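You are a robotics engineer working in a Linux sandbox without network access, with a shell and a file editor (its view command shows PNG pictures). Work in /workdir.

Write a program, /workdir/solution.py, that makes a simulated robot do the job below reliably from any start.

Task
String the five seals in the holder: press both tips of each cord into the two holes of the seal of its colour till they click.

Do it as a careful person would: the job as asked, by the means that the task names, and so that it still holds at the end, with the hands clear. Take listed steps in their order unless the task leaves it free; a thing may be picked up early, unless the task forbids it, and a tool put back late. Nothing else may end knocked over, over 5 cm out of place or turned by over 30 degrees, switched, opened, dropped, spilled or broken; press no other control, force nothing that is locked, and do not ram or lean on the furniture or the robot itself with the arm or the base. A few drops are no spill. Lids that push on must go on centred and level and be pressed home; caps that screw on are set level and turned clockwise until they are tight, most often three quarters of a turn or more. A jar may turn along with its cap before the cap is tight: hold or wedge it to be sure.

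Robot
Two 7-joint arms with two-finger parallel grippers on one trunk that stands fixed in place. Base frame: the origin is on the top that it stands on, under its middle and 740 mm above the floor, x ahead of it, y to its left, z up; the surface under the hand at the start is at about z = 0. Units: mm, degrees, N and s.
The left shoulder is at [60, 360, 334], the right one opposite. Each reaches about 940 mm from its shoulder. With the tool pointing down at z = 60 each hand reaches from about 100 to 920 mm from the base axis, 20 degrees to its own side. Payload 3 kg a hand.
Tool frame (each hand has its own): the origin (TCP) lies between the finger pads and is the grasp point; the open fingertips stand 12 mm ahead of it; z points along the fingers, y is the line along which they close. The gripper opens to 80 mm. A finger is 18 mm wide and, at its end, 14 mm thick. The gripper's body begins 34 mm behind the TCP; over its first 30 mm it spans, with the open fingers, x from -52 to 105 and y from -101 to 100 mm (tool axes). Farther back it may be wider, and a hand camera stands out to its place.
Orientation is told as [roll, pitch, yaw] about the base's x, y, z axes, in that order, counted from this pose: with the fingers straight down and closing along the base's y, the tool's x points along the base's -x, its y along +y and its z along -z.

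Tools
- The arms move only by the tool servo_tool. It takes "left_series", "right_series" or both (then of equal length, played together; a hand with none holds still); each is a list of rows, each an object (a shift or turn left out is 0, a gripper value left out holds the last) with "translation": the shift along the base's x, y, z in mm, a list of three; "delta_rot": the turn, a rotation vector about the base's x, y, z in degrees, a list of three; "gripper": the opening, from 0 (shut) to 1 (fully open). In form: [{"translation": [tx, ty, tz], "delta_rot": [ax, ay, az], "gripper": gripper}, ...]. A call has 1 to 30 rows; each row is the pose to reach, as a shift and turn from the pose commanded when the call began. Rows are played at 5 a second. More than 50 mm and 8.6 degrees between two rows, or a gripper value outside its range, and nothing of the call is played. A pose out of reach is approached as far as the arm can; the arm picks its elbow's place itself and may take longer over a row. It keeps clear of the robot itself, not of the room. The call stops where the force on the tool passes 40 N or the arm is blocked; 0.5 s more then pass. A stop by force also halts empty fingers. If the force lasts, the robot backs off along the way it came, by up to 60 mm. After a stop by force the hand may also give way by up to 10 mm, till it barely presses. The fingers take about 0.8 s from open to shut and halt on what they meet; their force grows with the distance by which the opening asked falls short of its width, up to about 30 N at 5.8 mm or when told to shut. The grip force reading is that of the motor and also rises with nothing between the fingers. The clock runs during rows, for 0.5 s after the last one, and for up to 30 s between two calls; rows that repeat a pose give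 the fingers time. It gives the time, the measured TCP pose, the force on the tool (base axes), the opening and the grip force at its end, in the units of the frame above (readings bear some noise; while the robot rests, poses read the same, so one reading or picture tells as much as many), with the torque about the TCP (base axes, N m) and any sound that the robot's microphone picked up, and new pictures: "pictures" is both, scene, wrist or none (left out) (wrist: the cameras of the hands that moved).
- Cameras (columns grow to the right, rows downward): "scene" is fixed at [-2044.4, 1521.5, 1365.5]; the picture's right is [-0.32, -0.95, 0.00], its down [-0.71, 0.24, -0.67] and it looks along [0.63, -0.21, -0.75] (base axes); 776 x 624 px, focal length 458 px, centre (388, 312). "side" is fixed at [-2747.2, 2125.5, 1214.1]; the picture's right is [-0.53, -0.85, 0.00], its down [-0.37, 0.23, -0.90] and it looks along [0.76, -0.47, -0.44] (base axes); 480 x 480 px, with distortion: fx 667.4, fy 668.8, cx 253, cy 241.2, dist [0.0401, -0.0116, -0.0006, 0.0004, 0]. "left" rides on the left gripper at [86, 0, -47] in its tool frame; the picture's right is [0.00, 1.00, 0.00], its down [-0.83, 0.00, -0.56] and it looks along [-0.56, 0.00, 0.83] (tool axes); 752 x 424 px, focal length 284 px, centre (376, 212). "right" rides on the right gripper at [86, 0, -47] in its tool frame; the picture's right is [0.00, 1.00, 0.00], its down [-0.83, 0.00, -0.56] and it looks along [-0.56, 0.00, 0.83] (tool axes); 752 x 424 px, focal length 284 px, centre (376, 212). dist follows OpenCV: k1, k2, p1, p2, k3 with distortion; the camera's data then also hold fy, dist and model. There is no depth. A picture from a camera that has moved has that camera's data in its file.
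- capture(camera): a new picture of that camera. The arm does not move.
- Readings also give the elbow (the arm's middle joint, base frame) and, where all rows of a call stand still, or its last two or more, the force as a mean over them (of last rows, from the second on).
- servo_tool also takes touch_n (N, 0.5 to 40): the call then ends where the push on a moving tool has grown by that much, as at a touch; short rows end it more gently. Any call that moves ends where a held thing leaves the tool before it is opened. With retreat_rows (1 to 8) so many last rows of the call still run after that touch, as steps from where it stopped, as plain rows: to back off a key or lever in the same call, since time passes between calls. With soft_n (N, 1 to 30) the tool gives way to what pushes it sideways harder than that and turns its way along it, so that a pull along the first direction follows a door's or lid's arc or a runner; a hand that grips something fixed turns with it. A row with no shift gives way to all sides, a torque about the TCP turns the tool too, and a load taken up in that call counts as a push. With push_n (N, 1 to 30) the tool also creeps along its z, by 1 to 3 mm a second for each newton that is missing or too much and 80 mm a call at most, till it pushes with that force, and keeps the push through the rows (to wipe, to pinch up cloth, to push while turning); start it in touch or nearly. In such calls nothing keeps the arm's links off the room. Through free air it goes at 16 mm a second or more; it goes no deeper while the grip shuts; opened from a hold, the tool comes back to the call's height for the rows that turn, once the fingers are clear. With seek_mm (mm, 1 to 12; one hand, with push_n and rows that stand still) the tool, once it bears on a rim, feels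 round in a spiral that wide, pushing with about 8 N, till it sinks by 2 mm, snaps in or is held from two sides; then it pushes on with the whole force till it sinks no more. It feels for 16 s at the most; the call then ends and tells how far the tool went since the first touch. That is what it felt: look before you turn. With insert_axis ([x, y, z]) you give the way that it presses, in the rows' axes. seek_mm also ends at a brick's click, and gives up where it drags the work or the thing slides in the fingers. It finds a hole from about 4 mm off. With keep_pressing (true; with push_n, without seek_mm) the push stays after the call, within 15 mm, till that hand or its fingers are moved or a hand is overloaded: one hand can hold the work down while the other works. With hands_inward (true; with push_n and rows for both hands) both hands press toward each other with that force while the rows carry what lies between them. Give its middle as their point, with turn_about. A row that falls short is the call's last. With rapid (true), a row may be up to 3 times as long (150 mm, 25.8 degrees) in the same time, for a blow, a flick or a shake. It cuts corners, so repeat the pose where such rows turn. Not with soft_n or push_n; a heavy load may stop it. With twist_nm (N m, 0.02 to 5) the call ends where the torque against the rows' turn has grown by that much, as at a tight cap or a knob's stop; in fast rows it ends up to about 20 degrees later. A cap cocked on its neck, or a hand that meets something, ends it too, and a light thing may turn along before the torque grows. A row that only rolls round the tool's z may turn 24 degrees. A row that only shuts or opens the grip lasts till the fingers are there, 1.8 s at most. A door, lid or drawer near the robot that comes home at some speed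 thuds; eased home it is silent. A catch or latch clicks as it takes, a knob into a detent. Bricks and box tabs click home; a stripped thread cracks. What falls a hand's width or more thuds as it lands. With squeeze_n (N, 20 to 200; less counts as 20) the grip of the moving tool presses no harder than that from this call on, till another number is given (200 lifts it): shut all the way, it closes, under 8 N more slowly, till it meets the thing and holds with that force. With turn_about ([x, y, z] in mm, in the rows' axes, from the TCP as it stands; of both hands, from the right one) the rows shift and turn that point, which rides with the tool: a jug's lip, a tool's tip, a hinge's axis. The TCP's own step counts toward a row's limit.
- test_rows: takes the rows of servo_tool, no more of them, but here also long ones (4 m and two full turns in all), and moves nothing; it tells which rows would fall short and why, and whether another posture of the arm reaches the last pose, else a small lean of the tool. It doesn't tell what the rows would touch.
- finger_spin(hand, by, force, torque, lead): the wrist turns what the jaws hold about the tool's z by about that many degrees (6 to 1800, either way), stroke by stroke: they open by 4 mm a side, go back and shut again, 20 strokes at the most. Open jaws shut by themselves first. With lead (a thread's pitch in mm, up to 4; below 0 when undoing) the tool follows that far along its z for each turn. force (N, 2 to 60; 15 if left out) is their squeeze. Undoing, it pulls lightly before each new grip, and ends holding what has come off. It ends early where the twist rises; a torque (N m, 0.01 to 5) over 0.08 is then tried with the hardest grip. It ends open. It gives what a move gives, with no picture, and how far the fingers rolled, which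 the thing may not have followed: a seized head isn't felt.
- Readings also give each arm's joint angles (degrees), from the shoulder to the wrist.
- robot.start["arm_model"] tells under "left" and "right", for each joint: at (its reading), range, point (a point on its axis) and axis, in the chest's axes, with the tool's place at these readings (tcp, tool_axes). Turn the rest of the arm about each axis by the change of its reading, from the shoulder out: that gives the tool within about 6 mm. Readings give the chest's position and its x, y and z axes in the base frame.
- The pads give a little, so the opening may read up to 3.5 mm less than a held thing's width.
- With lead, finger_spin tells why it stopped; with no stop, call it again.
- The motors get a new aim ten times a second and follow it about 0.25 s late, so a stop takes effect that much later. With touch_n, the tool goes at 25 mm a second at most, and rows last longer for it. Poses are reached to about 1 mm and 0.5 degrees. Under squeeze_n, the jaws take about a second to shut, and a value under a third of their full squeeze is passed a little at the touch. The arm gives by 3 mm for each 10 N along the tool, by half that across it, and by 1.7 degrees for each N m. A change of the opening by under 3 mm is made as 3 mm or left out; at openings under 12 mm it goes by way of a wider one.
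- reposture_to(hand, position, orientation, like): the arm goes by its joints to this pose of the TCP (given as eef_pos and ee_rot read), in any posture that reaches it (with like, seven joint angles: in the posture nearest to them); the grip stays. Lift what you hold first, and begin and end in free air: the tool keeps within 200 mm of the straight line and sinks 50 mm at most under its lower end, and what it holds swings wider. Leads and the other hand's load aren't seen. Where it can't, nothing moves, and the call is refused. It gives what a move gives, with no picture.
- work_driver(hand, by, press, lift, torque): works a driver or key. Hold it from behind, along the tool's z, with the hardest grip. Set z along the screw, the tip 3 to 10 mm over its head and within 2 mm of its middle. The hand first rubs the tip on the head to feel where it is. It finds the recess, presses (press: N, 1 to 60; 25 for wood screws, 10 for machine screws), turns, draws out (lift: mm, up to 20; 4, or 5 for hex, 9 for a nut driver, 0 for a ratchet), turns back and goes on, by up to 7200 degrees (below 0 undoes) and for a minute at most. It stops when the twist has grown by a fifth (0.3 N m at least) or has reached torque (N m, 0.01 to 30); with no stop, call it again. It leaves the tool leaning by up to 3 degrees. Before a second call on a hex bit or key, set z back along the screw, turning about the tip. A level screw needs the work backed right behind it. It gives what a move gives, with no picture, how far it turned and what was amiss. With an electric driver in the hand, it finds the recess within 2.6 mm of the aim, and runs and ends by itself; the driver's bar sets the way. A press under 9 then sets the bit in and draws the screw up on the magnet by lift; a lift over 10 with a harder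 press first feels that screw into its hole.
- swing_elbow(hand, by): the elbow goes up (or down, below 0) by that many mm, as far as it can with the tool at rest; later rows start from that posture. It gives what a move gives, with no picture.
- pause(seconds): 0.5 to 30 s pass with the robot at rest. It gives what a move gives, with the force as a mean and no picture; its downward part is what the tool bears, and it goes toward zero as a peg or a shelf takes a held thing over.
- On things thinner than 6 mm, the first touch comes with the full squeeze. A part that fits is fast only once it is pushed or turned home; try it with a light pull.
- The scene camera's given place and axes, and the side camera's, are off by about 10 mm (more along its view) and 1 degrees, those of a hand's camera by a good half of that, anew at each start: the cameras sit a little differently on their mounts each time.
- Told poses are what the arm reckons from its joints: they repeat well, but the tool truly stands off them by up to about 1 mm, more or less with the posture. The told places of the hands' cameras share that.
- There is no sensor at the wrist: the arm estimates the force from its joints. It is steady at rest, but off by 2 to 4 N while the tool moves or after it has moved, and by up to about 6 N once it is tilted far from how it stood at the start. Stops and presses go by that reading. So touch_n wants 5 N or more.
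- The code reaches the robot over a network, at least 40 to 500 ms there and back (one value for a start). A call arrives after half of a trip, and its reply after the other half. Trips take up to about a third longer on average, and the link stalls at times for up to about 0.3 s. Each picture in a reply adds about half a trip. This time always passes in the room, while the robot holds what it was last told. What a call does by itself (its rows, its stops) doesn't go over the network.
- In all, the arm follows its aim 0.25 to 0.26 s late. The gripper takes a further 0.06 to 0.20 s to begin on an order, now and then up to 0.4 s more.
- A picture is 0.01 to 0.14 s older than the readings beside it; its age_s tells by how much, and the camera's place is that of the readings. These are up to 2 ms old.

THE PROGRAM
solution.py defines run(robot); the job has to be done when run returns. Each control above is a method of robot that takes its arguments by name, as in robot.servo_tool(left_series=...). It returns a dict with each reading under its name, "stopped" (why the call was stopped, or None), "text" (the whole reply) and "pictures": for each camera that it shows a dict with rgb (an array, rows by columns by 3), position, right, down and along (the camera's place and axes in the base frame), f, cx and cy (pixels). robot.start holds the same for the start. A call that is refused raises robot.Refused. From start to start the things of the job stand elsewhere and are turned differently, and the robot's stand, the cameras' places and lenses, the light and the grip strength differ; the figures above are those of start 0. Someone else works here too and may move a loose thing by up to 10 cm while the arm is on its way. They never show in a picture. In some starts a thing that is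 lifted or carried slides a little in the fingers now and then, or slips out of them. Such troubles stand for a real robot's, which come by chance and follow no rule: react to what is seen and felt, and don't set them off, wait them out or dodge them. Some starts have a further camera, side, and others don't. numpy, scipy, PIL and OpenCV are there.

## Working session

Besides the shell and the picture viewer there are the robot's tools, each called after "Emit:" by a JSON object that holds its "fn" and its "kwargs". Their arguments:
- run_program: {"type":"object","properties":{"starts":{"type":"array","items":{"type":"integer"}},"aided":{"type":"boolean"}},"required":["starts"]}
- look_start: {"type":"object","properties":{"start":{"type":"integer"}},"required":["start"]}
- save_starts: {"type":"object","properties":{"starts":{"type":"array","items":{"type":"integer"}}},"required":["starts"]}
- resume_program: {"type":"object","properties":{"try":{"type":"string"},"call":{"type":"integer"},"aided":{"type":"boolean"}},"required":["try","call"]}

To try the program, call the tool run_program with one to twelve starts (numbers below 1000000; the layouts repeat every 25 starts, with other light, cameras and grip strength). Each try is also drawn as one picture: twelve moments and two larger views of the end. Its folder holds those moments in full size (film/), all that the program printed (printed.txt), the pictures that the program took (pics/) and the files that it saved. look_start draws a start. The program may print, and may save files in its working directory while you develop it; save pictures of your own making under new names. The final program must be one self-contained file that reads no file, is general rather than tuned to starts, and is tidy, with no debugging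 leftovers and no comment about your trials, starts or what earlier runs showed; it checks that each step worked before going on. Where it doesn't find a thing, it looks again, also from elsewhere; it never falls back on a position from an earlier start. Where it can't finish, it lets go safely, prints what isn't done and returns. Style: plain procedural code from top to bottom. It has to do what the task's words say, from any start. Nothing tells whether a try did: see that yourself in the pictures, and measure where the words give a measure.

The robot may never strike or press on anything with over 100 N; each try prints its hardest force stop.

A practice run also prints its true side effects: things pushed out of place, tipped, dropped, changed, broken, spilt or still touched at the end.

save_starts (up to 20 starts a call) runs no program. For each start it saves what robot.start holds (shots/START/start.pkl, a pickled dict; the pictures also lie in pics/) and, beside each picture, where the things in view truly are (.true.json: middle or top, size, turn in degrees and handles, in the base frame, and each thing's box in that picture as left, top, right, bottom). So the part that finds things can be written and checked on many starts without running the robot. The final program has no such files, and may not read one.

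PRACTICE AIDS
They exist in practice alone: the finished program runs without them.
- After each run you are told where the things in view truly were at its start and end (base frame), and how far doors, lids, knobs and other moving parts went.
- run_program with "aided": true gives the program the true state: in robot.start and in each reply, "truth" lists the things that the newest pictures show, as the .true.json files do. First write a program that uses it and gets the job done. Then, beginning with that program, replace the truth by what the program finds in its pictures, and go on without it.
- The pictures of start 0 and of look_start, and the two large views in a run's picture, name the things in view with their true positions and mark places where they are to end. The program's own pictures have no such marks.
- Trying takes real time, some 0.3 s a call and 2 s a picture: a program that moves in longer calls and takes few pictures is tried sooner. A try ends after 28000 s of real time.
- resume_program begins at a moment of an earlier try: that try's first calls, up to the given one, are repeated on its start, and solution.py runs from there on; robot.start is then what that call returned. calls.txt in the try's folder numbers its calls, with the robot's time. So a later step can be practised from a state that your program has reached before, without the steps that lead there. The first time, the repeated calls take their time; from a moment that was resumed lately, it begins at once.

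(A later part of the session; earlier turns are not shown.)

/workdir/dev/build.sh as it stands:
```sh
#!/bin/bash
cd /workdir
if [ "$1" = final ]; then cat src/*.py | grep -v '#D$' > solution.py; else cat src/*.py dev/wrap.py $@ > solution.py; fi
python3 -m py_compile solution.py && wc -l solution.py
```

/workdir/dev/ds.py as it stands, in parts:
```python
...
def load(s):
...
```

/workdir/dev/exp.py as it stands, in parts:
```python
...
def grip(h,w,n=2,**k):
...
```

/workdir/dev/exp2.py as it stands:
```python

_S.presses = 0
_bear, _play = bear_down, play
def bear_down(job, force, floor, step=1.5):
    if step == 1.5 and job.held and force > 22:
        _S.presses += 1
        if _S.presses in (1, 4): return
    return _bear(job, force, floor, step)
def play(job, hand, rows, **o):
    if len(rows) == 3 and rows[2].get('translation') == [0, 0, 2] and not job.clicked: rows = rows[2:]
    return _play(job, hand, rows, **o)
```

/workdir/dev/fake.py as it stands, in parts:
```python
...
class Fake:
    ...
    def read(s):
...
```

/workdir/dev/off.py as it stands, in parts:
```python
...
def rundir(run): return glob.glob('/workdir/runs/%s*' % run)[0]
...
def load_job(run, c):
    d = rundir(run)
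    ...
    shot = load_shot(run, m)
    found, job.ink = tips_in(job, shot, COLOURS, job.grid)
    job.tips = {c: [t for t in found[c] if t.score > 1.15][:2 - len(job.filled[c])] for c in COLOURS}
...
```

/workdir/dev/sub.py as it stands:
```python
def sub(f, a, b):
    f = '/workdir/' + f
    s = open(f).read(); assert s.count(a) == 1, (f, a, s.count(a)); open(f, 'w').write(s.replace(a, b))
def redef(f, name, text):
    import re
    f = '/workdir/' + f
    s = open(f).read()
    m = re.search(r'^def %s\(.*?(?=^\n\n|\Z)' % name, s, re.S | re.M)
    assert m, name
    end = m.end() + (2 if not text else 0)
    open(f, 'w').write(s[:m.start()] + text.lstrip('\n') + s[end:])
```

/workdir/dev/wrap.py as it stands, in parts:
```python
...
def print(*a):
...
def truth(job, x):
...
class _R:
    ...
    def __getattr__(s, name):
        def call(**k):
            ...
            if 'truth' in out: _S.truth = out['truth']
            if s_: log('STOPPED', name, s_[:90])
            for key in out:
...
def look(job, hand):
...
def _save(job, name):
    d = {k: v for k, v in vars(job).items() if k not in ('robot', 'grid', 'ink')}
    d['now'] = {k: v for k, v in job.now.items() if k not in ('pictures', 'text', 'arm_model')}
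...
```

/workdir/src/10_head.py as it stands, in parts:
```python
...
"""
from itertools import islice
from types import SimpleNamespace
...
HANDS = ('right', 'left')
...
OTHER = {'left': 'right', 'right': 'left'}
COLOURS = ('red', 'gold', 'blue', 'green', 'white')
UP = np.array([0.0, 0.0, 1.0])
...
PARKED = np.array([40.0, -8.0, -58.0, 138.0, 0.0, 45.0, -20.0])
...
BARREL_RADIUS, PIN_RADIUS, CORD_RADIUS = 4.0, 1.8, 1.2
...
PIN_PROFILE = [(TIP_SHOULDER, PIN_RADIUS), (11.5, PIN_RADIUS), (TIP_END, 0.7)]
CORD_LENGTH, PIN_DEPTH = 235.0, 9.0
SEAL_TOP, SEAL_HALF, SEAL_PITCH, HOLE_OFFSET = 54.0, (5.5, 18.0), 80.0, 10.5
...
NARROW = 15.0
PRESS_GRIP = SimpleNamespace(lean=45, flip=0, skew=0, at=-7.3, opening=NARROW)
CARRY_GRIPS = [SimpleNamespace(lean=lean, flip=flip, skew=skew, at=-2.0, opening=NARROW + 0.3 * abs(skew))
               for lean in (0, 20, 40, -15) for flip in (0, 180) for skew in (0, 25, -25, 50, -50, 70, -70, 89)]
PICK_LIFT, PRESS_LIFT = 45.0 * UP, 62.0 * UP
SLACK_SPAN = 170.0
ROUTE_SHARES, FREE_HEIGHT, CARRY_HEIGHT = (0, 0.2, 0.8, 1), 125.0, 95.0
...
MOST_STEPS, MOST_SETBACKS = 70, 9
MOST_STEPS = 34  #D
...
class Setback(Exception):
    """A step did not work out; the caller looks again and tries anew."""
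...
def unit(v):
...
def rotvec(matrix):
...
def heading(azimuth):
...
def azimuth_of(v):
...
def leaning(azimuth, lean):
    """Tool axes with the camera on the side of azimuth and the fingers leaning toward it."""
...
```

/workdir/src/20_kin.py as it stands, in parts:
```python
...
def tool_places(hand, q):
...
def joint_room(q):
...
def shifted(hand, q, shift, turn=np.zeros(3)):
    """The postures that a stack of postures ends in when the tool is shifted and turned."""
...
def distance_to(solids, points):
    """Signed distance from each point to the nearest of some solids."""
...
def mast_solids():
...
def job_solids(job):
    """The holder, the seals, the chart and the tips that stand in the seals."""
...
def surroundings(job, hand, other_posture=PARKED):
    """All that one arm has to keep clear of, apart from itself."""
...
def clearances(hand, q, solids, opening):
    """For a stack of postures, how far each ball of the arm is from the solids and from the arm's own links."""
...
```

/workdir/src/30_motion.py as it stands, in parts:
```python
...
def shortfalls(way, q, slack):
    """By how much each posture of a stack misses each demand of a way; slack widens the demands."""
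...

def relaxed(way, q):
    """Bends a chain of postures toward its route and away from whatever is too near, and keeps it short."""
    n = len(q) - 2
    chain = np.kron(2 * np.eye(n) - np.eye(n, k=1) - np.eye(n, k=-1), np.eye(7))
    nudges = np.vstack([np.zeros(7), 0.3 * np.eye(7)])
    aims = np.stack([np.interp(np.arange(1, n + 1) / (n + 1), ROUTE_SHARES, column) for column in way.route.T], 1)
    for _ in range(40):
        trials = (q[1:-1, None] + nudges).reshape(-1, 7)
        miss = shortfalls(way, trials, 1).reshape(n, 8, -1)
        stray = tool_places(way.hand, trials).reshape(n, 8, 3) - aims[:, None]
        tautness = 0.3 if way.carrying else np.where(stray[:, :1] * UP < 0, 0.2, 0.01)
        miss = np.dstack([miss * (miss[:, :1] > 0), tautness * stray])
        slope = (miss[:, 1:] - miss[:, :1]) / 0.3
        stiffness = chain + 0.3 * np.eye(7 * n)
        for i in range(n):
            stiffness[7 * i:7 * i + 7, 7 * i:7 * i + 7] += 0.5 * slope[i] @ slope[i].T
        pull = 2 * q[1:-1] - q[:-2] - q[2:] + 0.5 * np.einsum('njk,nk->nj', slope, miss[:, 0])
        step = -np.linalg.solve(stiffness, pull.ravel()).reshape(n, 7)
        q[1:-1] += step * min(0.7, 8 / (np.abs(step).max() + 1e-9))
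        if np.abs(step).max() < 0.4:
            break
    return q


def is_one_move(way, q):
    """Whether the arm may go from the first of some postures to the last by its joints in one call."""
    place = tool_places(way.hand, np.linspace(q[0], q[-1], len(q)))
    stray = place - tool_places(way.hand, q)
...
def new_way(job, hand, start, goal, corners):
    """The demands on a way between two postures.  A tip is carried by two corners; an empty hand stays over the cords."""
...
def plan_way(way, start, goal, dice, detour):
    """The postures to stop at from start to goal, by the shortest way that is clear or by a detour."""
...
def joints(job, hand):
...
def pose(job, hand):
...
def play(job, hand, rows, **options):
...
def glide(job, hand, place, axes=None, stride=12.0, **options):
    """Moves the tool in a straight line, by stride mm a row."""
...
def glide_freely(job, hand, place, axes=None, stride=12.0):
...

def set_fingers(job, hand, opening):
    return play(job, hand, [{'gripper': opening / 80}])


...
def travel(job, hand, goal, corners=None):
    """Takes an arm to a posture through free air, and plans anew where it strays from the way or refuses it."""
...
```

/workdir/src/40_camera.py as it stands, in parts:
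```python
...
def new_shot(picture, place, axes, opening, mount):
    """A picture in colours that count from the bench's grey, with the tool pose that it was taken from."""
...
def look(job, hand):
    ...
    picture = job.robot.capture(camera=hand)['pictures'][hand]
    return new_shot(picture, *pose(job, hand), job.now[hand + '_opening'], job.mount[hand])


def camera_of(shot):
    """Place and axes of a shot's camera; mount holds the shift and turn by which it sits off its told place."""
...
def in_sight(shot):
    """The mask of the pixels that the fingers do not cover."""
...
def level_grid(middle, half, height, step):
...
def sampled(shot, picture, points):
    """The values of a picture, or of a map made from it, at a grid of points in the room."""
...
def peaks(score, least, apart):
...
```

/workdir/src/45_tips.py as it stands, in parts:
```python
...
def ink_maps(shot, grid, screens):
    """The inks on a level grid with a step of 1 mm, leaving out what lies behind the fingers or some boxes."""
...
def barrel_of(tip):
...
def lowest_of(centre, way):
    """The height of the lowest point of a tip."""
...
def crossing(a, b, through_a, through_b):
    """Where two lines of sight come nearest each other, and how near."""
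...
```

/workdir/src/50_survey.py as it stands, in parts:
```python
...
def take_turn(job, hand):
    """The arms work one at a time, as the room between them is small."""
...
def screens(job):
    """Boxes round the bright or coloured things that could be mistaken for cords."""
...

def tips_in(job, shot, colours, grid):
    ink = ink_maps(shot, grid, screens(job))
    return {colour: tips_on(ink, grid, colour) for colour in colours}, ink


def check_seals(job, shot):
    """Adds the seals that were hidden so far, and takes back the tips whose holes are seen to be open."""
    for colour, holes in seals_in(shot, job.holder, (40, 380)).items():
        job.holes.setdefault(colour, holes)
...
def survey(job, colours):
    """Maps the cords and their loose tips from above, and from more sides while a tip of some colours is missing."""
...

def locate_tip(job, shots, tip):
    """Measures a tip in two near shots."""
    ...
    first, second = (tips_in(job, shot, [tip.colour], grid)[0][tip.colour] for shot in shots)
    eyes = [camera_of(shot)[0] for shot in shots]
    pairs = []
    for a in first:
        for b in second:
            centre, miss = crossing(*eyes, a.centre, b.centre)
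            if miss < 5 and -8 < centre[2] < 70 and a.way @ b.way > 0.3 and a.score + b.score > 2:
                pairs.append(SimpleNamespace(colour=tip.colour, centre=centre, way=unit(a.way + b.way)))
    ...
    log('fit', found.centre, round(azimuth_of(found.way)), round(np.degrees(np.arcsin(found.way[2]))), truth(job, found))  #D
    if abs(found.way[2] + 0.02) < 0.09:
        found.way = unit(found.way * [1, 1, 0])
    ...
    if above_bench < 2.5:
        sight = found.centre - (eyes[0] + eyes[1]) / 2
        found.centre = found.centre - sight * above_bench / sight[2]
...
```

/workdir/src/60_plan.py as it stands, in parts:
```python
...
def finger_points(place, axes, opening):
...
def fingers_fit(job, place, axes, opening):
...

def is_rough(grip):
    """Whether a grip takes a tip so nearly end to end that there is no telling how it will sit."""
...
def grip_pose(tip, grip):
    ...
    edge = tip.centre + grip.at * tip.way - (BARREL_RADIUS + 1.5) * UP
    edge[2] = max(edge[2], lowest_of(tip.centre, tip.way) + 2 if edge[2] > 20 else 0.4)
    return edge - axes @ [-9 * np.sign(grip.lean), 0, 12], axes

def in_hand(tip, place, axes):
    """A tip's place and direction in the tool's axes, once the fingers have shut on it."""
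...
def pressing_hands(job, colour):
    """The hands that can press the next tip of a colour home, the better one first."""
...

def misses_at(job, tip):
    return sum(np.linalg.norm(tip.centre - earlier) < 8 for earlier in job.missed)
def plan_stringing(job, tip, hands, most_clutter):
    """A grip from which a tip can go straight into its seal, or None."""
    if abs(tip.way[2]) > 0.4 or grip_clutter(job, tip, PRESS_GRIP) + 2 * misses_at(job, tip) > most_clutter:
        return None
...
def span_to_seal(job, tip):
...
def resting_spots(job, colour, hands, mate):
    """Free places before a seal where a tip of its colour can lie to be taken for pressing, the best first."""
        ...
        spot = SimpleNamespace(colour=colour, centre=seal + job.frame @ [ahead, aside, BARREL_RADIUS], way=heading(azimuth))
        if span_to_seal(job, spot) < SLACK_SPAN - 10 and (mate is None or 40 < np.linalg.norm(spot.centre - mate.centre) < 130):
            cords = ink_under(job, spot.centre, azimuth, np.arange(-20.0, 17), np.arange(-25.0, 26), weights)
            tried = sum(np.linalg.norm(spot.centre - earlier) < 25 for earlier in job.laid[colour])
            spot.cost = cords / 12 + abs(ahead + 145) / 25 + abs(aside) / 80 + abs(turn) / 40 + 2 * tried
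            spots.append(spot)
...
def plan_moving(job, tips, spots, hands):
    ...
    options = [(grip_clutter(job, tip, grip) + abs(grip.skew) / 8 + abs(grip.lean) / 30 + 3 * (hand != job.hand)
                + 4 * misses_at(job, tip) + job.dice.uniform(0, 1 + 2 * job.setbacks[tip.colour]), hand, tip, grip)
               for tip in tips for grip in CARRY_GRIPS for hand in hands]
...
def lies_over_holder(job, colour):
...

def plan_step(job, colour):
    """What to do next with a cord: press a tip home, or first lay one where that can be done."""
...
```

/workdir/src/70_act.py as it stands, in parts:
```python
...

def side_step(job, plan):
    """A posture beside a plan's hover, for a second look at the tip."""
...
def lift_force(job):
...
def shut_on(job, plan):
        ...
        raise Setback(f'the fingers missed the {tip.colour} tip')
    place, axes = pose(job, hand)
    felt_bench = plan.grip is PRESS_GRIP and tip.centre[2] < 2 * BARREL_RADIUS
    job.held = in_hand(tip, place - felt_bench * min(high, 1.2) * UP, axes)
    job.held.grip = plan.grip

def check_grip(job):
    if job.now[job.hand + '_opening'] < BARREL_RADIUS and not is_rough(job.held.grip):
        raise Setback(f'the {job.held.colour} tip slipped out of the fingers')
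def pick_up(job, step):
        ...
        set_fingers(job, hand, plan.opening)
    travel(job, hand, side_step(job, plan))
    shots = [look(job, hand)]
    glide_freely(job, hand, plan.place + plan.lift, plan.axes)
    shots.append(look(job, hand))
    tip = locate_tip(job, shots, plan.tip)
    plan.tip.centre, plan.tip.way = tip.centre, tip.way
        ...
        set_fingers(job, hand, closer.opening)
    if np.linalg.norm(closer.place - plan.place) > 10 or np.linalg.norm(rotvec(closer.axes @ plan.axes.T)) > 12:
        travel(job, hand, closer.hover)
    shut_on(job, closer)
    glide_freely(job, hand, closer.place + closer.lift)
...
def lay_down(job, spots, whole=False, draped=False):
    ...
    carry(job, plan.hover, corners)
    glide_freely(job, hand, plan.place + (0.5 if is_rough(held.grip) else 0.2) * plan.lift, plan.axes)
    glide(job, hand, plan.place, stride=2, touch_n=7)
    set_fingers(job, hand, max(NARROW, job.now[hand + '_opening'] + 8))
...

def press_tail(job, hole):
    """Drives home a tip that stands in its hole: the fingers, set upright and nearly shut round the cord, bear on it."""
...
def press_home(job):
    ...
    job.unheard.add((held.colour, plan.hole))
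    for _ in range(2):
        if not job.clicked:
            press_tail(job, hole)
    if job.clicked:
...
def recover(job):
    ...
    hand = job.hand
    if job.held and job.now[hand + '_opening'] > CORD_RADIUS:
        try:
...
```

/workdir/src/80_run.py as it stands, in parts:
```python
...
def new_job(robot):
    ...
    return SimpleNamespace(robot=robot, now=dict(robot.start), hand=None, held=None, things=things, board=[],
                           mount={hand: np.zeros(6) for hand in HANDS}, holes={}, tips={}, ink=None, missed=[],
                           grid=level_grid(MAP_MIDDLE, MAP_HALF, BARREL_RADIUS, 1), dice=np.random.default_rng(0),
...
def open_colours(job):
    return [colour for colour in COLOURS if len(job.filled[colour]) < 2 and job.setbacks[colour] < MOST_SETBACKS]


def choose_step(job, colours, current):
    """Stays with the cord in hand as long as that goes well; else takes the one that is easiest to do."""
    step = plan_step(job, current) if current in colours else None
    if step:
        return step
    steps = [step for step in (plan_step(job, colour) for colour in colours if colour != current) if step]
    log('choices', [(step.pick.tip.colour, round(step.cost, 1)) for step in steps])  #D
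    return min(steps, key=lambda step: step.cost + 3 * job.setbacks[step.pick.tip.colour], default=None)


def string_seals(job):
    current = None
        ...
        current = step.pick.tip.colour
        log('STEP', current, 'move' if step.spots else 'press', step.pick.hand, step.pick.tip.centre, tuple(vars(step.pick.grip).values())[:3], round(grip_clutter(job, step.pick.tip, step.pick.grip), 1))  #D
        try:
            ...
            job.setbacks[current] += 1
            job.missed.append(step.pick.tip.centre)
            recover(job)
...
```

```bash
cd /workdir && cp -r src /tmp/src_015 && cat > /tmp/e.py <<'E'
exec(open('/workdir/dev/sub.py').read())
redef('src/30_motion.py', 'relaxed', '''
def relaxed(way, q):
    """Bends a chain of postures toward its route and away from whatever is too near, and keeps it short."""
    n = len(q) - 2
    chain = np.kron(2.3 * np.eye(n) - np.eye(n, k=1) - np.eye(n, k=-1), np.eye(7))
    nudges = np.vstack([np.zeros(7), 0.3 * np.eye(7)])
    stations = (np.arange(4 * n + 4) + 0.5) / 4
    blend = np.maximum(1 - np.abs(stations[:, None] - np.arange(n + 2)), 0)
    slack = np.minimum(np.minimum(stations, stations[::-1]), 1)[:, None]
    aims = np.stack([np.interp(stations / (n + 1), ROUTE_SHARES, column) for column in way.route.T], 1)
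    for count in range(45):
        worst = 4 * np.arange(n + 1) + (np.maximum(shortfalls(way, blend @ q, slack), 0).sum(1).reshape(-1, 4) + [0, 1, 0, 0]).argmax(1)
        trials = ((blend[worst] @ q)[:, None] + nudges).reshape(-1, 7)
        miss = shortfalls(way, trials, np.repeat(slack[worst], 8, 0)).reshape(n + 1, 8, -1)
        stray = tool_places(way.hand, trials).reshape(n + 1, 8, 3) - aims[worst, None]
        tautness = 0.3 if way.carrying else np.where(stray[:, :1] * UP < 0, 0.2, 0.01)
        miss = np.dstack([miss * (miss[:, :1] > 0), tautness * stray])
        slope = (miss[:, 1:] - miss[:, :1]) / 0.3
        share = blend[worst, 1:-1]
        stiffness = np.einsum('sa,sb,sij->aibj', share, share, slope @ slope.transpose(0, 2, 1), optimize=True)
        pull = 2 * q[1:-1] - q[:-2] - q[2:] + 0.5 * share.T @ np.einsum('sik,sk->si', slope, miss[:, 0])
        step = -np.linalg.solve(chain + 0.5 * stiffness.reshape(7 * n, 7 * n), pull.ravel()).reshape(n, 7)
        q[1:-1] += step * min(0.7 if count < 25 else 0.3, 8 / (np.abs(step).max() + 1e-9))
        if np.abs(step).max() < 0.5:
            break
    return q
''')
E
python3 /tmp/e.py; cat > dev/ways.py <<'E'
exec(open('/workdir/dev/off.py').read())
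import time
def log(*a): res.append(a[0][0] + (str(a[1]) if a[0] == 'detour' else ''))
for f in sorted(glob.glob('/workdir/runs/%s*/log.txt' % sys.argv[1])):
    run = f.split('/')[-2]; hand = 'left'; out = []; seen = set()
    for l in open(f):
        m = re.search(r'STEP \w+ \w+ (\w+)', l)
        if m: prev, hand = hand, m.group(1)
        m = re.search(r'c(\d+) (detour \d+|NOWAY \w+) (\[.*?\]) (\[.*?\])', l)
        if not m or int(m.group(1)) < 40: continue
        a, b = np.array(eval(m.group(3))), np.array(eval(m.group(4)))
        key = tuple(np.round(np.append(a, b) / 8))
        if key in seen: continue
        seen.add(key)
        h = m.group(2).split()[1] if 'NOWAY' in l else prev if np.abs(b - PARKED).max() < 1 else hand
        d = rundir(run); n = max(k for k in map(num, glob.glob(d + '/job*.pkl')) if k <= int(m.group(1)))
        job = SimpleNamespace(**pickle.load(open(d + '/job%03d.pkl' % n, 'rb')))
        job.now[OTHER[h] + '_joint angles'] = PARKED
        res = []; t = time.time()
        try: n = len(plan_way(new_way(job, h, a, b, None), a, b, job.dice, 0))
        except Setback: n = 0
        out.append('%s:%s>%s/%d(%.0fs)' % (m.group(1), m.group(2)[0] + m.group(2)[-1], ''.join(res) or 0, n, time.time() - t))
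    print(run, ' '.join(out))
E
python3 dev/ways.py 015
```

```text
015_start100 182:Nt>0/3(0s) 187:d4>0/3(0s) 202:d4>0/4(0s) 906:d4>0/3(0s) 913:Nt>0/3(0s) 944:d3>0/3(0s) 954:d2>0/2(0s)
015_start106 661:d1>0/2(0s) 664:d3>0/2(0s) 860:d1>0/3(0s) 919:d1>0/2(0s)
015_start107 
015_start114 562:Nt>N/0(2s) 571:Nt>0/4(0s) 582:d1>0/3(0s)
015_start121 
015_start122 201:d1>0/3(0s) 622:d1>d1/4(0s) 632:d2>0/2(0s) 898:Nt>d1/3(0s) 898:Nt>d1/3(0s) 898:Nt>d1/2(0s) 898:Nt>d5/3(1s) 898:Nt>d5/3(1s) 898:Nt>d3/3(1s) 898:Nt>N/0(1s) 898:d5>d3/3(0s)
```

```bash
cd /workdir && cat > /tmp/e.py <<'E'
exec(open('/workdir/dev/sub.py').read())
H, M, C, T, S, P, A, R = ['src/%s.py' % n for n in ('10_head', '30_motion', '40_camera', '45_tips', '50_survey', '60_plan', '70_act', '80_run')]
sub(H, '''at=-7.3, opening=NARROW)
CARRY_GRIPS = [SimpleNamespace(lean=lean, flip=flip, skew=skew, at=-2.0, opening=NARROW + 0.3 * abs(skew))
               for lean in (0, 20, 40, -15) for flip in (0, 180) for skew in (0, 25, -25, 50, -50, 70, -70, 89)]''',
'''at=-7.3, opening=NARROW)
CARRY_GRIPS = [SimpleNamespace(lean=lean, flip=flip, skew=skew, at=-2.0, opening=NARROW + 0.2 * abs(skew))
               for lean in (0, 20, 40, -15, -30) for flip in (0, 180) for skew in (0, 25, -25, 45, -45)]''')
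sub(H, 'CORD_LENGTH, PIN_DEPTH = 235.0, 9.0', 'CORD_LENGTH, PIN_DEPTH, NECK_HEIGHT = 235.0, 9.0, 21.0')
sub(M, '''def set_fingers(''', '''def can_glide(job, hand, place, axes):
    """Whether the arm, apart from its fingers, stays clear on a straight way to a tool pose."""
    here, facing = pose(job, hand)
    shift, turn = place - here, rotvec(axes @ facing.T)
    q = np.vstack([shifted(hand, joints(job, hand)[None], share * shift, share * turn) for share in (0.35, 0.7, 1)])
    return joint_room(q).min() > 3 and clearances(hand, q, surroundings(job, hand), NARROW)[:, :-4].min() > 4


def set_fingers(''')
sub(C, '''    return new_shot(picture, *pose(job, hand), job.now[hand + '_opening'], job.mount[hand])''',
'''    job.last_shot[hand] = new_shot(picture, *pose(job, hand), job.now[hand + '_opening'], job.mount[hand])
    return job.last_shot[hand]''')
redef(T, 'tips_on', '''
def matches(ink, grid, colour, marks, cells):
    """Near each of some cells, where and how a pattern of marks (along, across, two weights) fits the inks best."""
    along, across, of_colour, of_brass = np.float32(marks).T
    trials = np.mgrid[-5:9, -1:2, 0:360:10].reshape(3, -1).T
    ahead, aside = heading(trials[:, 2])[:, None, :2], heading(trials[:, 2] + 90)[:, None, :2]
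    spots = np.float32((trials[:, :1] + along)[..., None] * ahead + (trials[:, 1:2] + across)[..., None] * aside)
    found = []
    for cell in cells:
        rows, columns = spots[..., 0] + np.float32(cell[0]), spots[..., 1] + np.float32(cell[1])
        score = (cv2.remap(ink[colour], columns, rows, cv2.INTER_LINEAR) @ of_colour
                 + cv2.remap(ink['brass'], columns, rows, cv2.INTER_LINEAR) @ of_brass)
        t, s, azimuth = trials[score.argmax()]
        centre = grid[tuple(cell)] + t * heading(azimuth) + s * heading(azimuth + 90)
        found.append(SimpleNamespace(colour=colour, centre=centre, way=heading(azimuth), score=score.max()))
    return sorted(found, key=lambda match: -match.score)


def tips_on(ink, grid, colour):
    """The tips of one colour on a map of inks, the likeliest first."""
    marks = [(t, s, 1 / 15, 0) for t in (-9, -6, -3, 0, 3) for s in (-2.5, 0, 2.5)]
    marks += [(t, k * s, -1 / 10, 0) for t, s in ((-17, 6), (-12, 6.5), (-6, 7.5), (1, 7.5), (8.5, 4.5), (13, 4.5)) for k in (1, -1)]
    marks += [(t, 0, 0, 0.7 / 3) for t in (8, 10, 12)] + [(-15, 0, 0.15, 0)]
    marks += [(t, s, 0, -0.15) for t, s in ((18, 0), (20, 0), (17, 3.5), (17, -3.5), (10, 5), (10, -5))]
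    kept = []
    for tip in matches(ink, grid, colour, marks, peaks(cv2.GaussianBlur(ink[colour], (0, 0), 2.8), 0.5, 3)[:40]):
        if tip.score > 0.7 and all(np.linalg.norm(barrel_of(tip) - barrel_of(other)) > 7 for other in kept):
            kept.append(tip)
    return kept


def stretches_on(ink, grid, colour):
    """Straight stretches of bare cord on a map of inks; they are told, and can be taken, like tips."""
    marks = [(t, s, -0.15 if s else 0.2, 0) for t in (-10, -6, -2, 2, 6) for s in (-3.5, 0, 3.5)]
    cells = peaks(cv2.GaussianBlur(ink[colour], (0, 0), 1), 0.25, 3)[:150]
    return [stretch for stretch in matches(ink, grid, colour, marks, cells) if stretch.score > 0.45]
''')
redef(S, 'tips_in', '''
def tips_in(job, shot, colours, grid):
    ink = ink_maps(shot, grid, screens(job))
    found = {colour: tips_on(ink, grid, colour) for colour in colours}
    for tip in sum(found.values(), []):
        tip.eye = camera_of(shot)[0]
    return found, ink
''')
sub(S, '''    eyes = [camera_of(shot)[0] for shot in shots]
    pairs = []''', '''    pairs = []''')
sub(S, '''            centre, miss = crossing(*eyes, a.centre, b.centre)
            if miss < 5 and -8 < centre[2] < 70 and a.way @ b.way > 0.3 and a.score + b.score > 2:''',
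'''            centre, miss = crossing(a.eye, b.eye, a.centre, b.centre)
            astray = np.linalg.norm(np.cross(centre - tip.centre, unit(tip.centre - tip.eye)))
            if miss < 5 and astray < 20 and can_rest_at(job, centre) and a.way @ b.way > 0.3 and a.score + b.score > 2:''')
sub(S, '''    if abs(found.way[2] + 0.02) < 0.09:''', '''    if not can_rest_at(job, found.centre):
        raise Setback(f'the {tip.colour} tip does not show clearly')
    if abs(found.way[2] + 0.02) < 0.09:''')
sub(S, 'sight = found.centre - (eyes[0] + eyes[1]) / 2', 'sight = found.centre - np.mean([camera_of(shot)[0] for shot in shots], 0)')
sub(S, '''def locate_tip(''', '''def can_rest_at(job, place):
    return -4 < place[2] < (70 if abs((place - job.holder) @ job.back) < 45 else 15)


def locate_stretch(job, shots, stretch):
    """Finds a stretch of cord again in two near shots; they agree on it only where it lies on the bench."""
    grid = level_grid(stretch.centre, (35, 35), 2 * CORD_RADIUS, 1)
    first, second = (ink_maps(shot, grid, screens(job)) for shot in shots)
    ink = {name: np.minimum(first[name], cv2.dilate(second[name], np.ones((3, 3)))) for name in first}
    found = min(stretches_on(ink, grid, stretch.colour), key=lambda near: np.linalg.norm(near.centre - stretch.centre), default=None)
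    if not found:
        raise Setback(f'the {stretch.colour} cord does not lie where it was seen')
    found.way *= np.copysign(1, found.way @ stretch.way)
    return found


def locate_tip(''')
redef(P, 'is_rough', '')
sub(P, '''    edge[2] = max(edge[2], lowest_of(tip.centre, tip.way) + 2 if edge[2] > 20 else 0.4)
''', '''    if edge[2] > 20:
        edge[2] = max(edge[2], lowest_of(tip.centre, tip.way) + 2)
    elif edge[2] < (0.4 if grip is PRESS_GRIP else 10):
        edge[2] = 0.4
''')
redef(P, 'misses_at', '''
def misses_at(job, tip, grip):
    """How often a tip could not be taken where it lies; tries with a like grip count double."""
    return sum(1 + (tried.flip == grip.flip and abs(tried.lean - grip.lean) + abs(tried.skew - grip.skew) < 30)
               for place, tried in job.missed if np.linalg.norm(tip.centre - place) < 9)
''')
sub(P, '2 * misses_at(job, tip) >', 'misses_at(job, tip, PRESS_GRIP) >')
sub(P, '4 * misses_at(job, tip) +', '4 * misses_at(job, tip, grip) +')
sub(P, '''        if span_to_seal(job, spot) < SLACK_SPAN - 10 and (mate is None or 40 < np.linalg.norm(spot.centre - mate.centre) < 130):''',
'''        apart = np.linalg.norm(spot.centre - mate.centre) if mate else 60
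        if span_to_seal(job, spot) < SLACK_SPAN - 10 and 40 < apart < 130:''')
sub(P, 'abs(turn) / 40 + 2 * tried', 'abs(turn) / 40 + max(apart - 60, 0) / 30 + 2 * tried')
redef(P, 'plan_step', '''
def handles_on_cord(job, colour):
    """Stretches to take a cord by where its tips cannot be taken: near a tip if one is seen, and facing it."""
    stretches = stretches_on(job.ink, job.grid, colour)
    for stretch in stretches:
        toward = min((tip.centre - stretch.centre for tip in job.tips[colour]), key=np.linalg.norm, default=-35 * job.back)
        stretch.way *= np.copysign(1, stretch.way @ toward)
        stretch.score -= abs(np.linalg.norm(toward) - 35) / 40 + misses_at(job, stretch, PRESS_GRIP) + job.dice.uniform(0, 0.5)
    return sorted(stretches, key=lambda stretch: -stretch.score)[:14]


def nearer_seal(job, spot):
    """A spot for a stretch of a cord whose one end is fast: less of the cord lies between there and the seal."""
    toward = unit((job.holes[spot.colour].mean(0) - spot.centre) * [1, 1, 0])
    return SimpleNamespace(colour=spot.colour, centre=spot.centre + 60 * toward, way=-toward, cost=spot.cost)


def plan_step(job, colour):
    """What to do next with a cord: press a tip home, or first lay one where that can be done."""
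    hands = pressing_hands(job, colour)
    tips = sorted(job.tips[colour], key=lambda tip: -span_to_seal(job, tip))
    moves = len(job.laid[colour])
    missing = 2 - len(tips) - len(job.filled[colour])
    direct = [plan_stringing(job, tip, hands, 1 + 0.7 * max(moves - 2, 0)) for tip in tips]
    ready = [tip for tip, plan in zip(tips, direct) if plan and span_to_seal(job, tip) < SLACK_SPAN]
    for tip, plan in zip(tips, direct):
        if plan and (any(other is not tip for other in ready) or job.filled[colour] or moves >= 5):
            return SimpleNamespace(pick=plan, spots=None, bare=False, trouble=0, cost=15 * missing)
    ways = [(0, mate, [tip for tip in tips if tip is not mate], False) for mate in ready[:len(tips) - 1]]
    ways += [(6 * len(ways), None, tips, False), (12, None, handles_on_cord(job, colour), True)]
    draped, best = lies_over_holder(job, colour), None
    for penalty, mate, handles, bare in ways:
        if best and best.trouble < penalty + 2:
            break
        spots = [nearer_seal(job, spot) if bare and job.filled[colour] else spot
                 for spot in islice(resting_spots(job, colour, hands, mate), 14)]
        plan = plan_moving(job, handles, spots, HANDS)
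        if plan and (not best or plan.cost + penalty < best.trouble):
            whole = not mate and bool(bare or ready or missing or np.linalg.norm(spots[0].centre - plan.tip.centre) > 120)
            best = SimpleNamespace(pick=plan, spots=spots, bare=bare, whole=whole, draped=draped, trouble=plan.cost + penalty)
            best.cost = best.trouble + spots[0].cost + spots[-1].cost + 15 * missing - 50 * draped
    return best
''')
redef(A, 'side_step', '''
def near_views(job, plan):
    """A posture and a tool place near a plan's hover from which its tip is in plain sight, from two sides."""
    hand, tip, hover = plan.hand, plan.tip, plan.place + plan.lift
    turn, length, rise = np.mgrid[0:360:45, 0:76:25, 0:91:30].reshape(3, -1)
    shifts = length[:, None] * heading(azimuth_of(plan.axes[:, 1]) + turn) + rise[:, None] * UP
    q = shifted(hand, np.tile(plan.hover, (len(shifts), 1)), shifts)
    gap = np.minimum(clearances(hand, q, surroundings(job, hand), plan.opening).min(1), 2 * joint_room(q).min(1))
    shot = SimpleNamespace(**dict(vars(job.last_shot[hand]), place=hover, axes=plan.axes, opening=plan.opening))
    marks, eyes = tip.centre + np.outer([-14, -5, 5, 16], tip.way), camera_of(shot)[0] + shifts
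    from_edges = cv2.distanceTransform(np.pad(in_sight(shot)[1:-1, 1:-1], 1), cv2.DIST_L2, 3)
    sight_lines = marks + (eyes[:, None] - marks) * np.linspace(0.05, 0.8, 25)[:, None, None, None]
    margin = np.minimum(sampled(shot, from_edges, marks - shifts[:, None]).min(1),
                        3 * distance_to(job_solids(job) + mast_solids(), sight_lines).min((0, 2)))
    merit = 1.5 * np.minimum(gap, 14) + 1.5 * np.clip(margin, 0, 16) - 30 * (margin < 2) - 1000 * (gap < 5)
    sights, away = unit(eyes - tip.centre), np.linalg.norm(shifts, axis=1)
    spread = np.degrees(np.arccos(np.clip(sights @ sights.T, -1, 1)))
    merits = (merit - away / 16)[:, None] + merit - away / 8 + 1.5 * np.minimum(spread, 20)
    if merits.max() < -500:
        raise Setback('there is no room to look at the tip')
    first, second = np.unravel_index(merits.argmax(), merits.shape)
    log('views', shifts[first], shifts[second], margin[[first, second]], round(spread[first, second]))  #D
    return q[first], hover + shifts[second]
''')
redef(A, 'shut_on', '''
def shut_on(job, plan, bare):
    """Sets the fingers down on both sides of a tip and shuts them; job.held then tells how it sits in them."""
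    hand, tip, for_pressing = plan.hand, plan.tip, plan.grip is PRESS_GRIP
    glide_freely(job, hand, plan.place + 14 * UP, plan.axes)
    glide(job, hand, plan.place + (2.5 if for_pressing else 0.8) * UP, plan.axes, stride=2, touch_n=8)
    if for_pressing or bare:
        job.clicked = False
        bear_down(job, lift_force(job) + 3, plan.place[2] - 1.8, 1.0)
    high = pose(job, hand)[0][2] - plan.place[2]
    under_tip = tip.centre[2] - finger_points(*pose(job, hand), 0)[:, 2].min()
    if high > 2.0 and (for_pressing or under_tip < 0.5):
        log('high', high, vars(job).pop('trace', ''))  #D
        raise Setback('something lies under the fingers')
    set_fingers(job, hand, 0)
    log('gripped', '%.1f' % high, pose(job, hand)[0] - plan.place, job.now[hand + '_opening'], vars(job).pop('trace', ''))  #D
    if not bare and not BARREL_RADIUS < job.now[hand + '_opening'] < 2 * BARREL_RADIUS + 3:
        raise Setback(f'the fingers missed the {tip.colour} tip')
    place, axes = pose(job, hand)
    felt_bench = for_pressing and tip.centre[2] < 2 * BARREL_RADIUS
    job.held = in_hand(tip, place - felt_bench * min(high, 1.2) * UP, axes)
    job.held.grip, job.held.bare = plan.grip, bare
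''')
sub(A, 'not is_rough(job.held.grip):', 'not job.held.bare:')
sub(A, '''    travel(job, hand, side_step(job, plan))
    shots = [look(job, hand)]
    glide_freely(job, hand, plan.place + plan.lift, plan.axes)
    shots.append(look(job, hand))
    tip = locate_tip(job, shots, plan.tip)''', '''    first, second = near_views(job, plan)
    travel(job, hand, first)
    shots = [look(job, hand)]
    glide_freely(job, hand, second, plan.axes)
    shots.append(look(job, hand))
    tip = (locate_stretch if step.bare else locate_tip)(job, shots, plan.tip)''')
sub(A, '''    if np.linalg.norm(closer.place - plan.place) > 10 or np.linalg.norm(rotvec(closer.axes @ plan.axes.T)) > 12:
        travel(job, hand, closer.hover)
    shut_on(job, closer)''', '''    if np.abs(closer.hover - plan.hover).max() < 20 and can_glide(job, hand, closer.place + closer.lift, closer.axes):
        glide_freely(job, hand, closer.place + closer.lift, closer.axes)
    else:
        travel(job, hand, closer.hover)
    shut_on(job, closer, step.bare)''')
sub(A, '''    glide_freely(job, hand, plan.place + (0.5 if is_rough(held.grip) else 0.2) * plan.lift, plan.axes)
''', '''    if not held.bare:
        glide_freely(job, hand, plan.place + 0.25 * plan.lift, plan.axes)
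''')
redef(A, 'press_tail', '''
def ease_off(job):
    """Takes the load off the arm, which gives under it, and opens the fingers."""
    play(job, job.hand, [{'translation': [0, 0, np.clip(0.2 * lift_force(job), 0.5, 5)]}])
    set_fingers(job, job.hand, NARROW)


def press_by_neck(job, hole):
    """Drives home a tip that stands half way in its hole: upright fingers hold its neck and bear on its barrel."""
    hand = job.hand
    facing = pose(job, hand)[1]
    for lean, swing in product((0, -10, -20, -30, -45), (0, 12, -12, 24, -24)):
        axes = leaning(azimuth_of(facing[:, 0]) + swing, lean)
        place = hole + NECK_HEIGHT * UP - axes @ [min(-lean / 6, 7.5), 0, 12]
        if fingers_fit(job, place - 4 * UP, axes, NARROW) and can_glide(job, hand, place, axes):
            break
    else:
        return
    glide(job, hand, place + 6 * UP, axes)
    for rise in (0, 1.5, 3, 4.5):
        glide_freely(job, hand, place + rise * UP, axes)
        set_fingers(job, hand, 0)
        look(job, hand)  #D
        log('tail', lean, swing, rise, pose(job, hand)[0] - place, truth(job, SimpleNamespace(colour=job.colour, centre=hole + 5.5 * UP)), job.now[hand + '_opening'])  #D
        if job.now[hand + '_opening'] < 5.3 or rise > 4:
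            break
        set_fingers(job, hand, NARROW)
    bear_down(job, min(lift_force(job), 4) + 30, place[2] - 9)
    look(job, hand)  #D
    log('tailed', job.clicked, vars(job).pop('trace', ''), truth(job, SimpleNamespace(colour=job.colour, centre=hole + 5.5 * UP)), job.now[hand + '_opening'])  #D
    ease_off(job)


def draw_back(job):
    """Takes the fingers straight off a standing tip, till its cord is out from between them: it could lift the seal."""
    place, axes = pose(job, job.hand)
    glide(job, job.hand, place - 12 * axes[:, 2] + 14 * UP, stride=6)
    for back, rise in ((60, 50), (40, 62), (20, 75), (0, 90), (40, 35), (0, 62), (0, 45)):
        if can_glide(job, job.hand, place - back * axes[:, 2] + rise * UP, axes):
            break
    glide(job, job.hand, place - back * axes[:, 2] + rise * UP, stride=10)
    if back < 60: log('back', back, rise)  #D
''')
sub(H, 'from itertools import islice', 'from itertools import islice, product')
sub(A, '''    for _ in range(2):
        if not job.clicked:
            press_tail(job, hole)''', '''    for _ in range(3):
        if not job.clicked:
            press_by_neck(job, hole)''')
sub(A, '''    place, axes = pose(job, hand)
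    glide(job, hand, place - 12 * axes[:, 2] + 14 * UP, stride=6)
    glide_freely(job, hand, plan.place + plan.lift)
''', '''    draw_back(job)
''')
sub(A, '''    if job.held and job.now[hand + '_opening'] > CORD_RADIUS:''', '''    if job.held and job.now[hand + '_opening'] > 2 * CORD_RADIUS:''')
sub(R, 'ink=None, missed=[],', 'ink=None, missed=[], last_shot={},')
sub(R, 'job.missed.append(step.pick.tip.centre)', 'job.missed.append((step.pick.tip.centre, step.pick.grip))')
sub(R, "if len(job.filled[colour]) < 2 and job.setbacks", "if colour in job.holes and len(job.filled[colour]) < 2 and job.setbacks")
sub(R, "'move' if step.spots else 'press'", "'pull' if step.bare else 'move' if step.spots else 'press'")
redef(R, 'choose_step', '''
def choose_step(job, colours, current):
    """Stays with the cord in hand as long as that goes well; else takes the one that is easiest to do."""
    steps = [plan_step(job, current)] if current in colours else []
    if not steps or not steps[0] or steps[0].trouble > 12:
        steps += [plan_step(job, colour) for colour in colours if colour != current]
    steps = [step for step in steps if step]
    if len(steps) > 1: log('choices', [(step.pick.tip.colour, round(step.cost, 1)) for step in steps])  #D
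    return min(steps, key=lambda step: step.cost + 3 * job.setbacks[step.pick.tip.colour], default=None)
''')
sub('dev/wrap.py', "('robot', 'grid', 'ink')", "('robot', 'grid', 'ink', 'last_shot')")
sub('dev/wrap.py', "if s_: log(", "if s_ and 'as much as was asked' not in s_: log(")
sub('dev/off.py', "    found, job.ink = tips_in", "    job.last_shot = dict.fromkeys(HANDS, shot); job.missed = [m for m in job.missed if len(m) == 2]\n    found, job.ink = tips_in")
E
python3 /tmp/e.py; dev/build.sh; python3 dev/names.py | grep -v 'unused local'; cat > /tmp/a.py <<'E'
exec(open('/workdir/dev/off.py').read())
import time
for run, c, col in [('015_start100', 182, 'green'), ('015_start107', 365, 'red'), ('015_start107', 697, 'red'), ('015_start122', 216, 'blue'), ('015_start122', 589, 'gold'), ('015_start100', 124, 'green')]:
    job = load_job(run, c); t = time.time()
    s = plan_step(job, col); p = s.pick
    print(run, c, [t.centre[:2] for t in job.tips[col]], p.hand, p.tip.centre, round(azimuth_of(p.tip.way)), tuple(vars(p.grip).values())[:3], {k: v for k, v in vars(s).items() if k not in ('pick', 'spots')}, '%.1fs' % (time.time() - t))
    near_views(job, p)
    h = handles_on_cord(job, col); print('   ', [(int(x.centre[0]), int(x.centre[1]), int(azimuth_of(x.way))) for x in h[:6]])
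E
python3 /tmp/a.py
```

```text
1620 solution.py
unused ['_time']
015_start100 182 [array([227.1, -18. ])] right [227.1 -18.    4. ] 170 (0, 180, 0) {'bare': False, 'whole': False, 'draped': False, 'trouble': 0.5844811916549699, 'cost': 13.841980309506228} 0.6s
views [-61.4 -43.   60. ] [-49.2   8.7  30. ] [17.5  9.4] 19
    [(266, -27, 160), (259, -24, 160), (292, -41, 140), (297, -45, 140), (262, -74, 70), (296, -45, 140)]
015_start107 365 [array([131.,  90.]), array([181.4, -79.1])] right [131.  90.   4.] 180 (0, 180, 0) {'bare': False, 'whole': True, 'draped': False, 'trouble': 6.958417695912477, 'cost': 8.73247325092828} 1.4s
views [ 0. 50.  0.] [0. 0. 0.] [48.1 42.9] 22
    [(206, -46, -130), (152, 89, 170), (207, -44, -130), (176, 79, 149), (196, -60, -120), (144, 89, 180)]
015_start107 697 [array([133.,  94.]), array([184.8, -81. ])] left [184.8 -81.    4. ] -140 (0, 0, 0) {'bare': False, 'whole': False, 'draped': False, 'trouble': 4.900786460004554, 'cost': 7.085786460004554} 0.8s
views [ 4.4 49.8  0. ] [0. 0. 0.] [96.1 39.9] 21
    [(177, 80, 149), (212, -48, -120), (214, -44, -120), (154, 92, 160), (145, 94, 170), (219, -35, -120)]
015_start122 216 [array([129.,  51.]), array([159.8, -59. ])] right [129.  51.   4.] 180 (0, 180, 0) {'bare': False, 'whole': True, 'draped': False, 'trouble': 6.699774122461408, 'cost': 8.549736767634482} 1.3s
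views [ 0. 50.  0.] [0. 0. 0.] [52.3 36.4] 22
    [(155, 48, 170), (194, -28, -120), (176, 38, 140), (200, -13, -110), (200, -13, -110), (183, 32, 140)]
015_start122 589 [] right [ 125.5 -113.     4. ] -150 (40, 0, 0) {'bare': True, 'whole': True, 'draped': False, 'trouble': 13.836978598198787, 'cost': 44.731978598198786} 1.0s
views [ 25.  -43.3   0. ] [21.7 12.5  0. ] [28.  23.7] 22
    [(140, -89, -100), (108, -93, -130), (114, -87, -130), (125, -113, -149), (127, -73, -130), (140, -77, -90)]
015_start100 124 [array([131.,  39.]), array([132.,  -3.])] right [131.  39.   4.] 180 (45, 0, 0) {'bare': False, 'trouble': 0, 'cost': 0} 0.2s
views [ -0. -50.   0.] [0. 0. 0.] [23.2 18.4] 19
    [(163, 1, -160), (182, 77, -180), (177, 77, 180), (153, -2, -170), (203, 42, -90), (144, -3, 180)]
```

```bash
cd /workdir && cat > /tmp/e.py <<'E'
exec(open('/workdir/dev/sub.py').read())
sub('src/60_plan.py', '''- 50 * draped
    return best
''', '''- 50 * draped
    return best or next((SimpleNamespace(pick=plan, spots=None, bare=False, trouble=30, cost=30) for plan in direct if plan), None)
''')
redef('src/80_run.py', 'string_seals', '''
def do_step(job, step):
    """Carries a step out, or leaves things safe for another try; tells whether it worked."""
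    try:
        pick_up(job, step)
        if step.spots:
            lay_down(job, step.spots, step.whole, step.draped)
        else:
            press_home(job)
        return True
    except Setback as setback:
        print(f'Trying again: {setback}.')
        job.setbacks[step.pick.tip.colour] += 1
        job.missed.append((step.pick.tip.centre, step.pick.grip))
        recover(job)
        return False


def string_seals(job):
    current, at_a_loss = None, 0
    for _ in range(MOST_STEPS):
        survey(job, [current] if current in open_colours(job) else open_colours(job))
        if all(len(job.filled[colour]) == 2 for colour in COLOURS):
            return
        step = choose_step(job, open_colours(job), current)
        if step:
            current, at_a_loss = step.pick.tip.colour, 0
            log('STEP', current, 'pull' if step.bare else 'move' if step.spots else 'press', step.pick.hand, step.pick.tip.centre, tuple(vars(step.pick.grip).values())[:3], round(step.trouble, 1))  #D
            if not do_step(job, step) and job.setbacks[current] % 3 == 0:
                current = None
        elif at_a_loss < 2:
            current, at_a_loss = None, at_a_loss + 1
            take_turn(job, OTHER[job.hand])
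        else:
            raise Setback('no loose tip can be taken')
''')
E
python3 /tmp/e.py; sed -i 's/if _S.presses in (1, 4): return/return/' dev/exp2.py; dev/build.sh dev/exp2.py
```

```text
1641 solution.py
```

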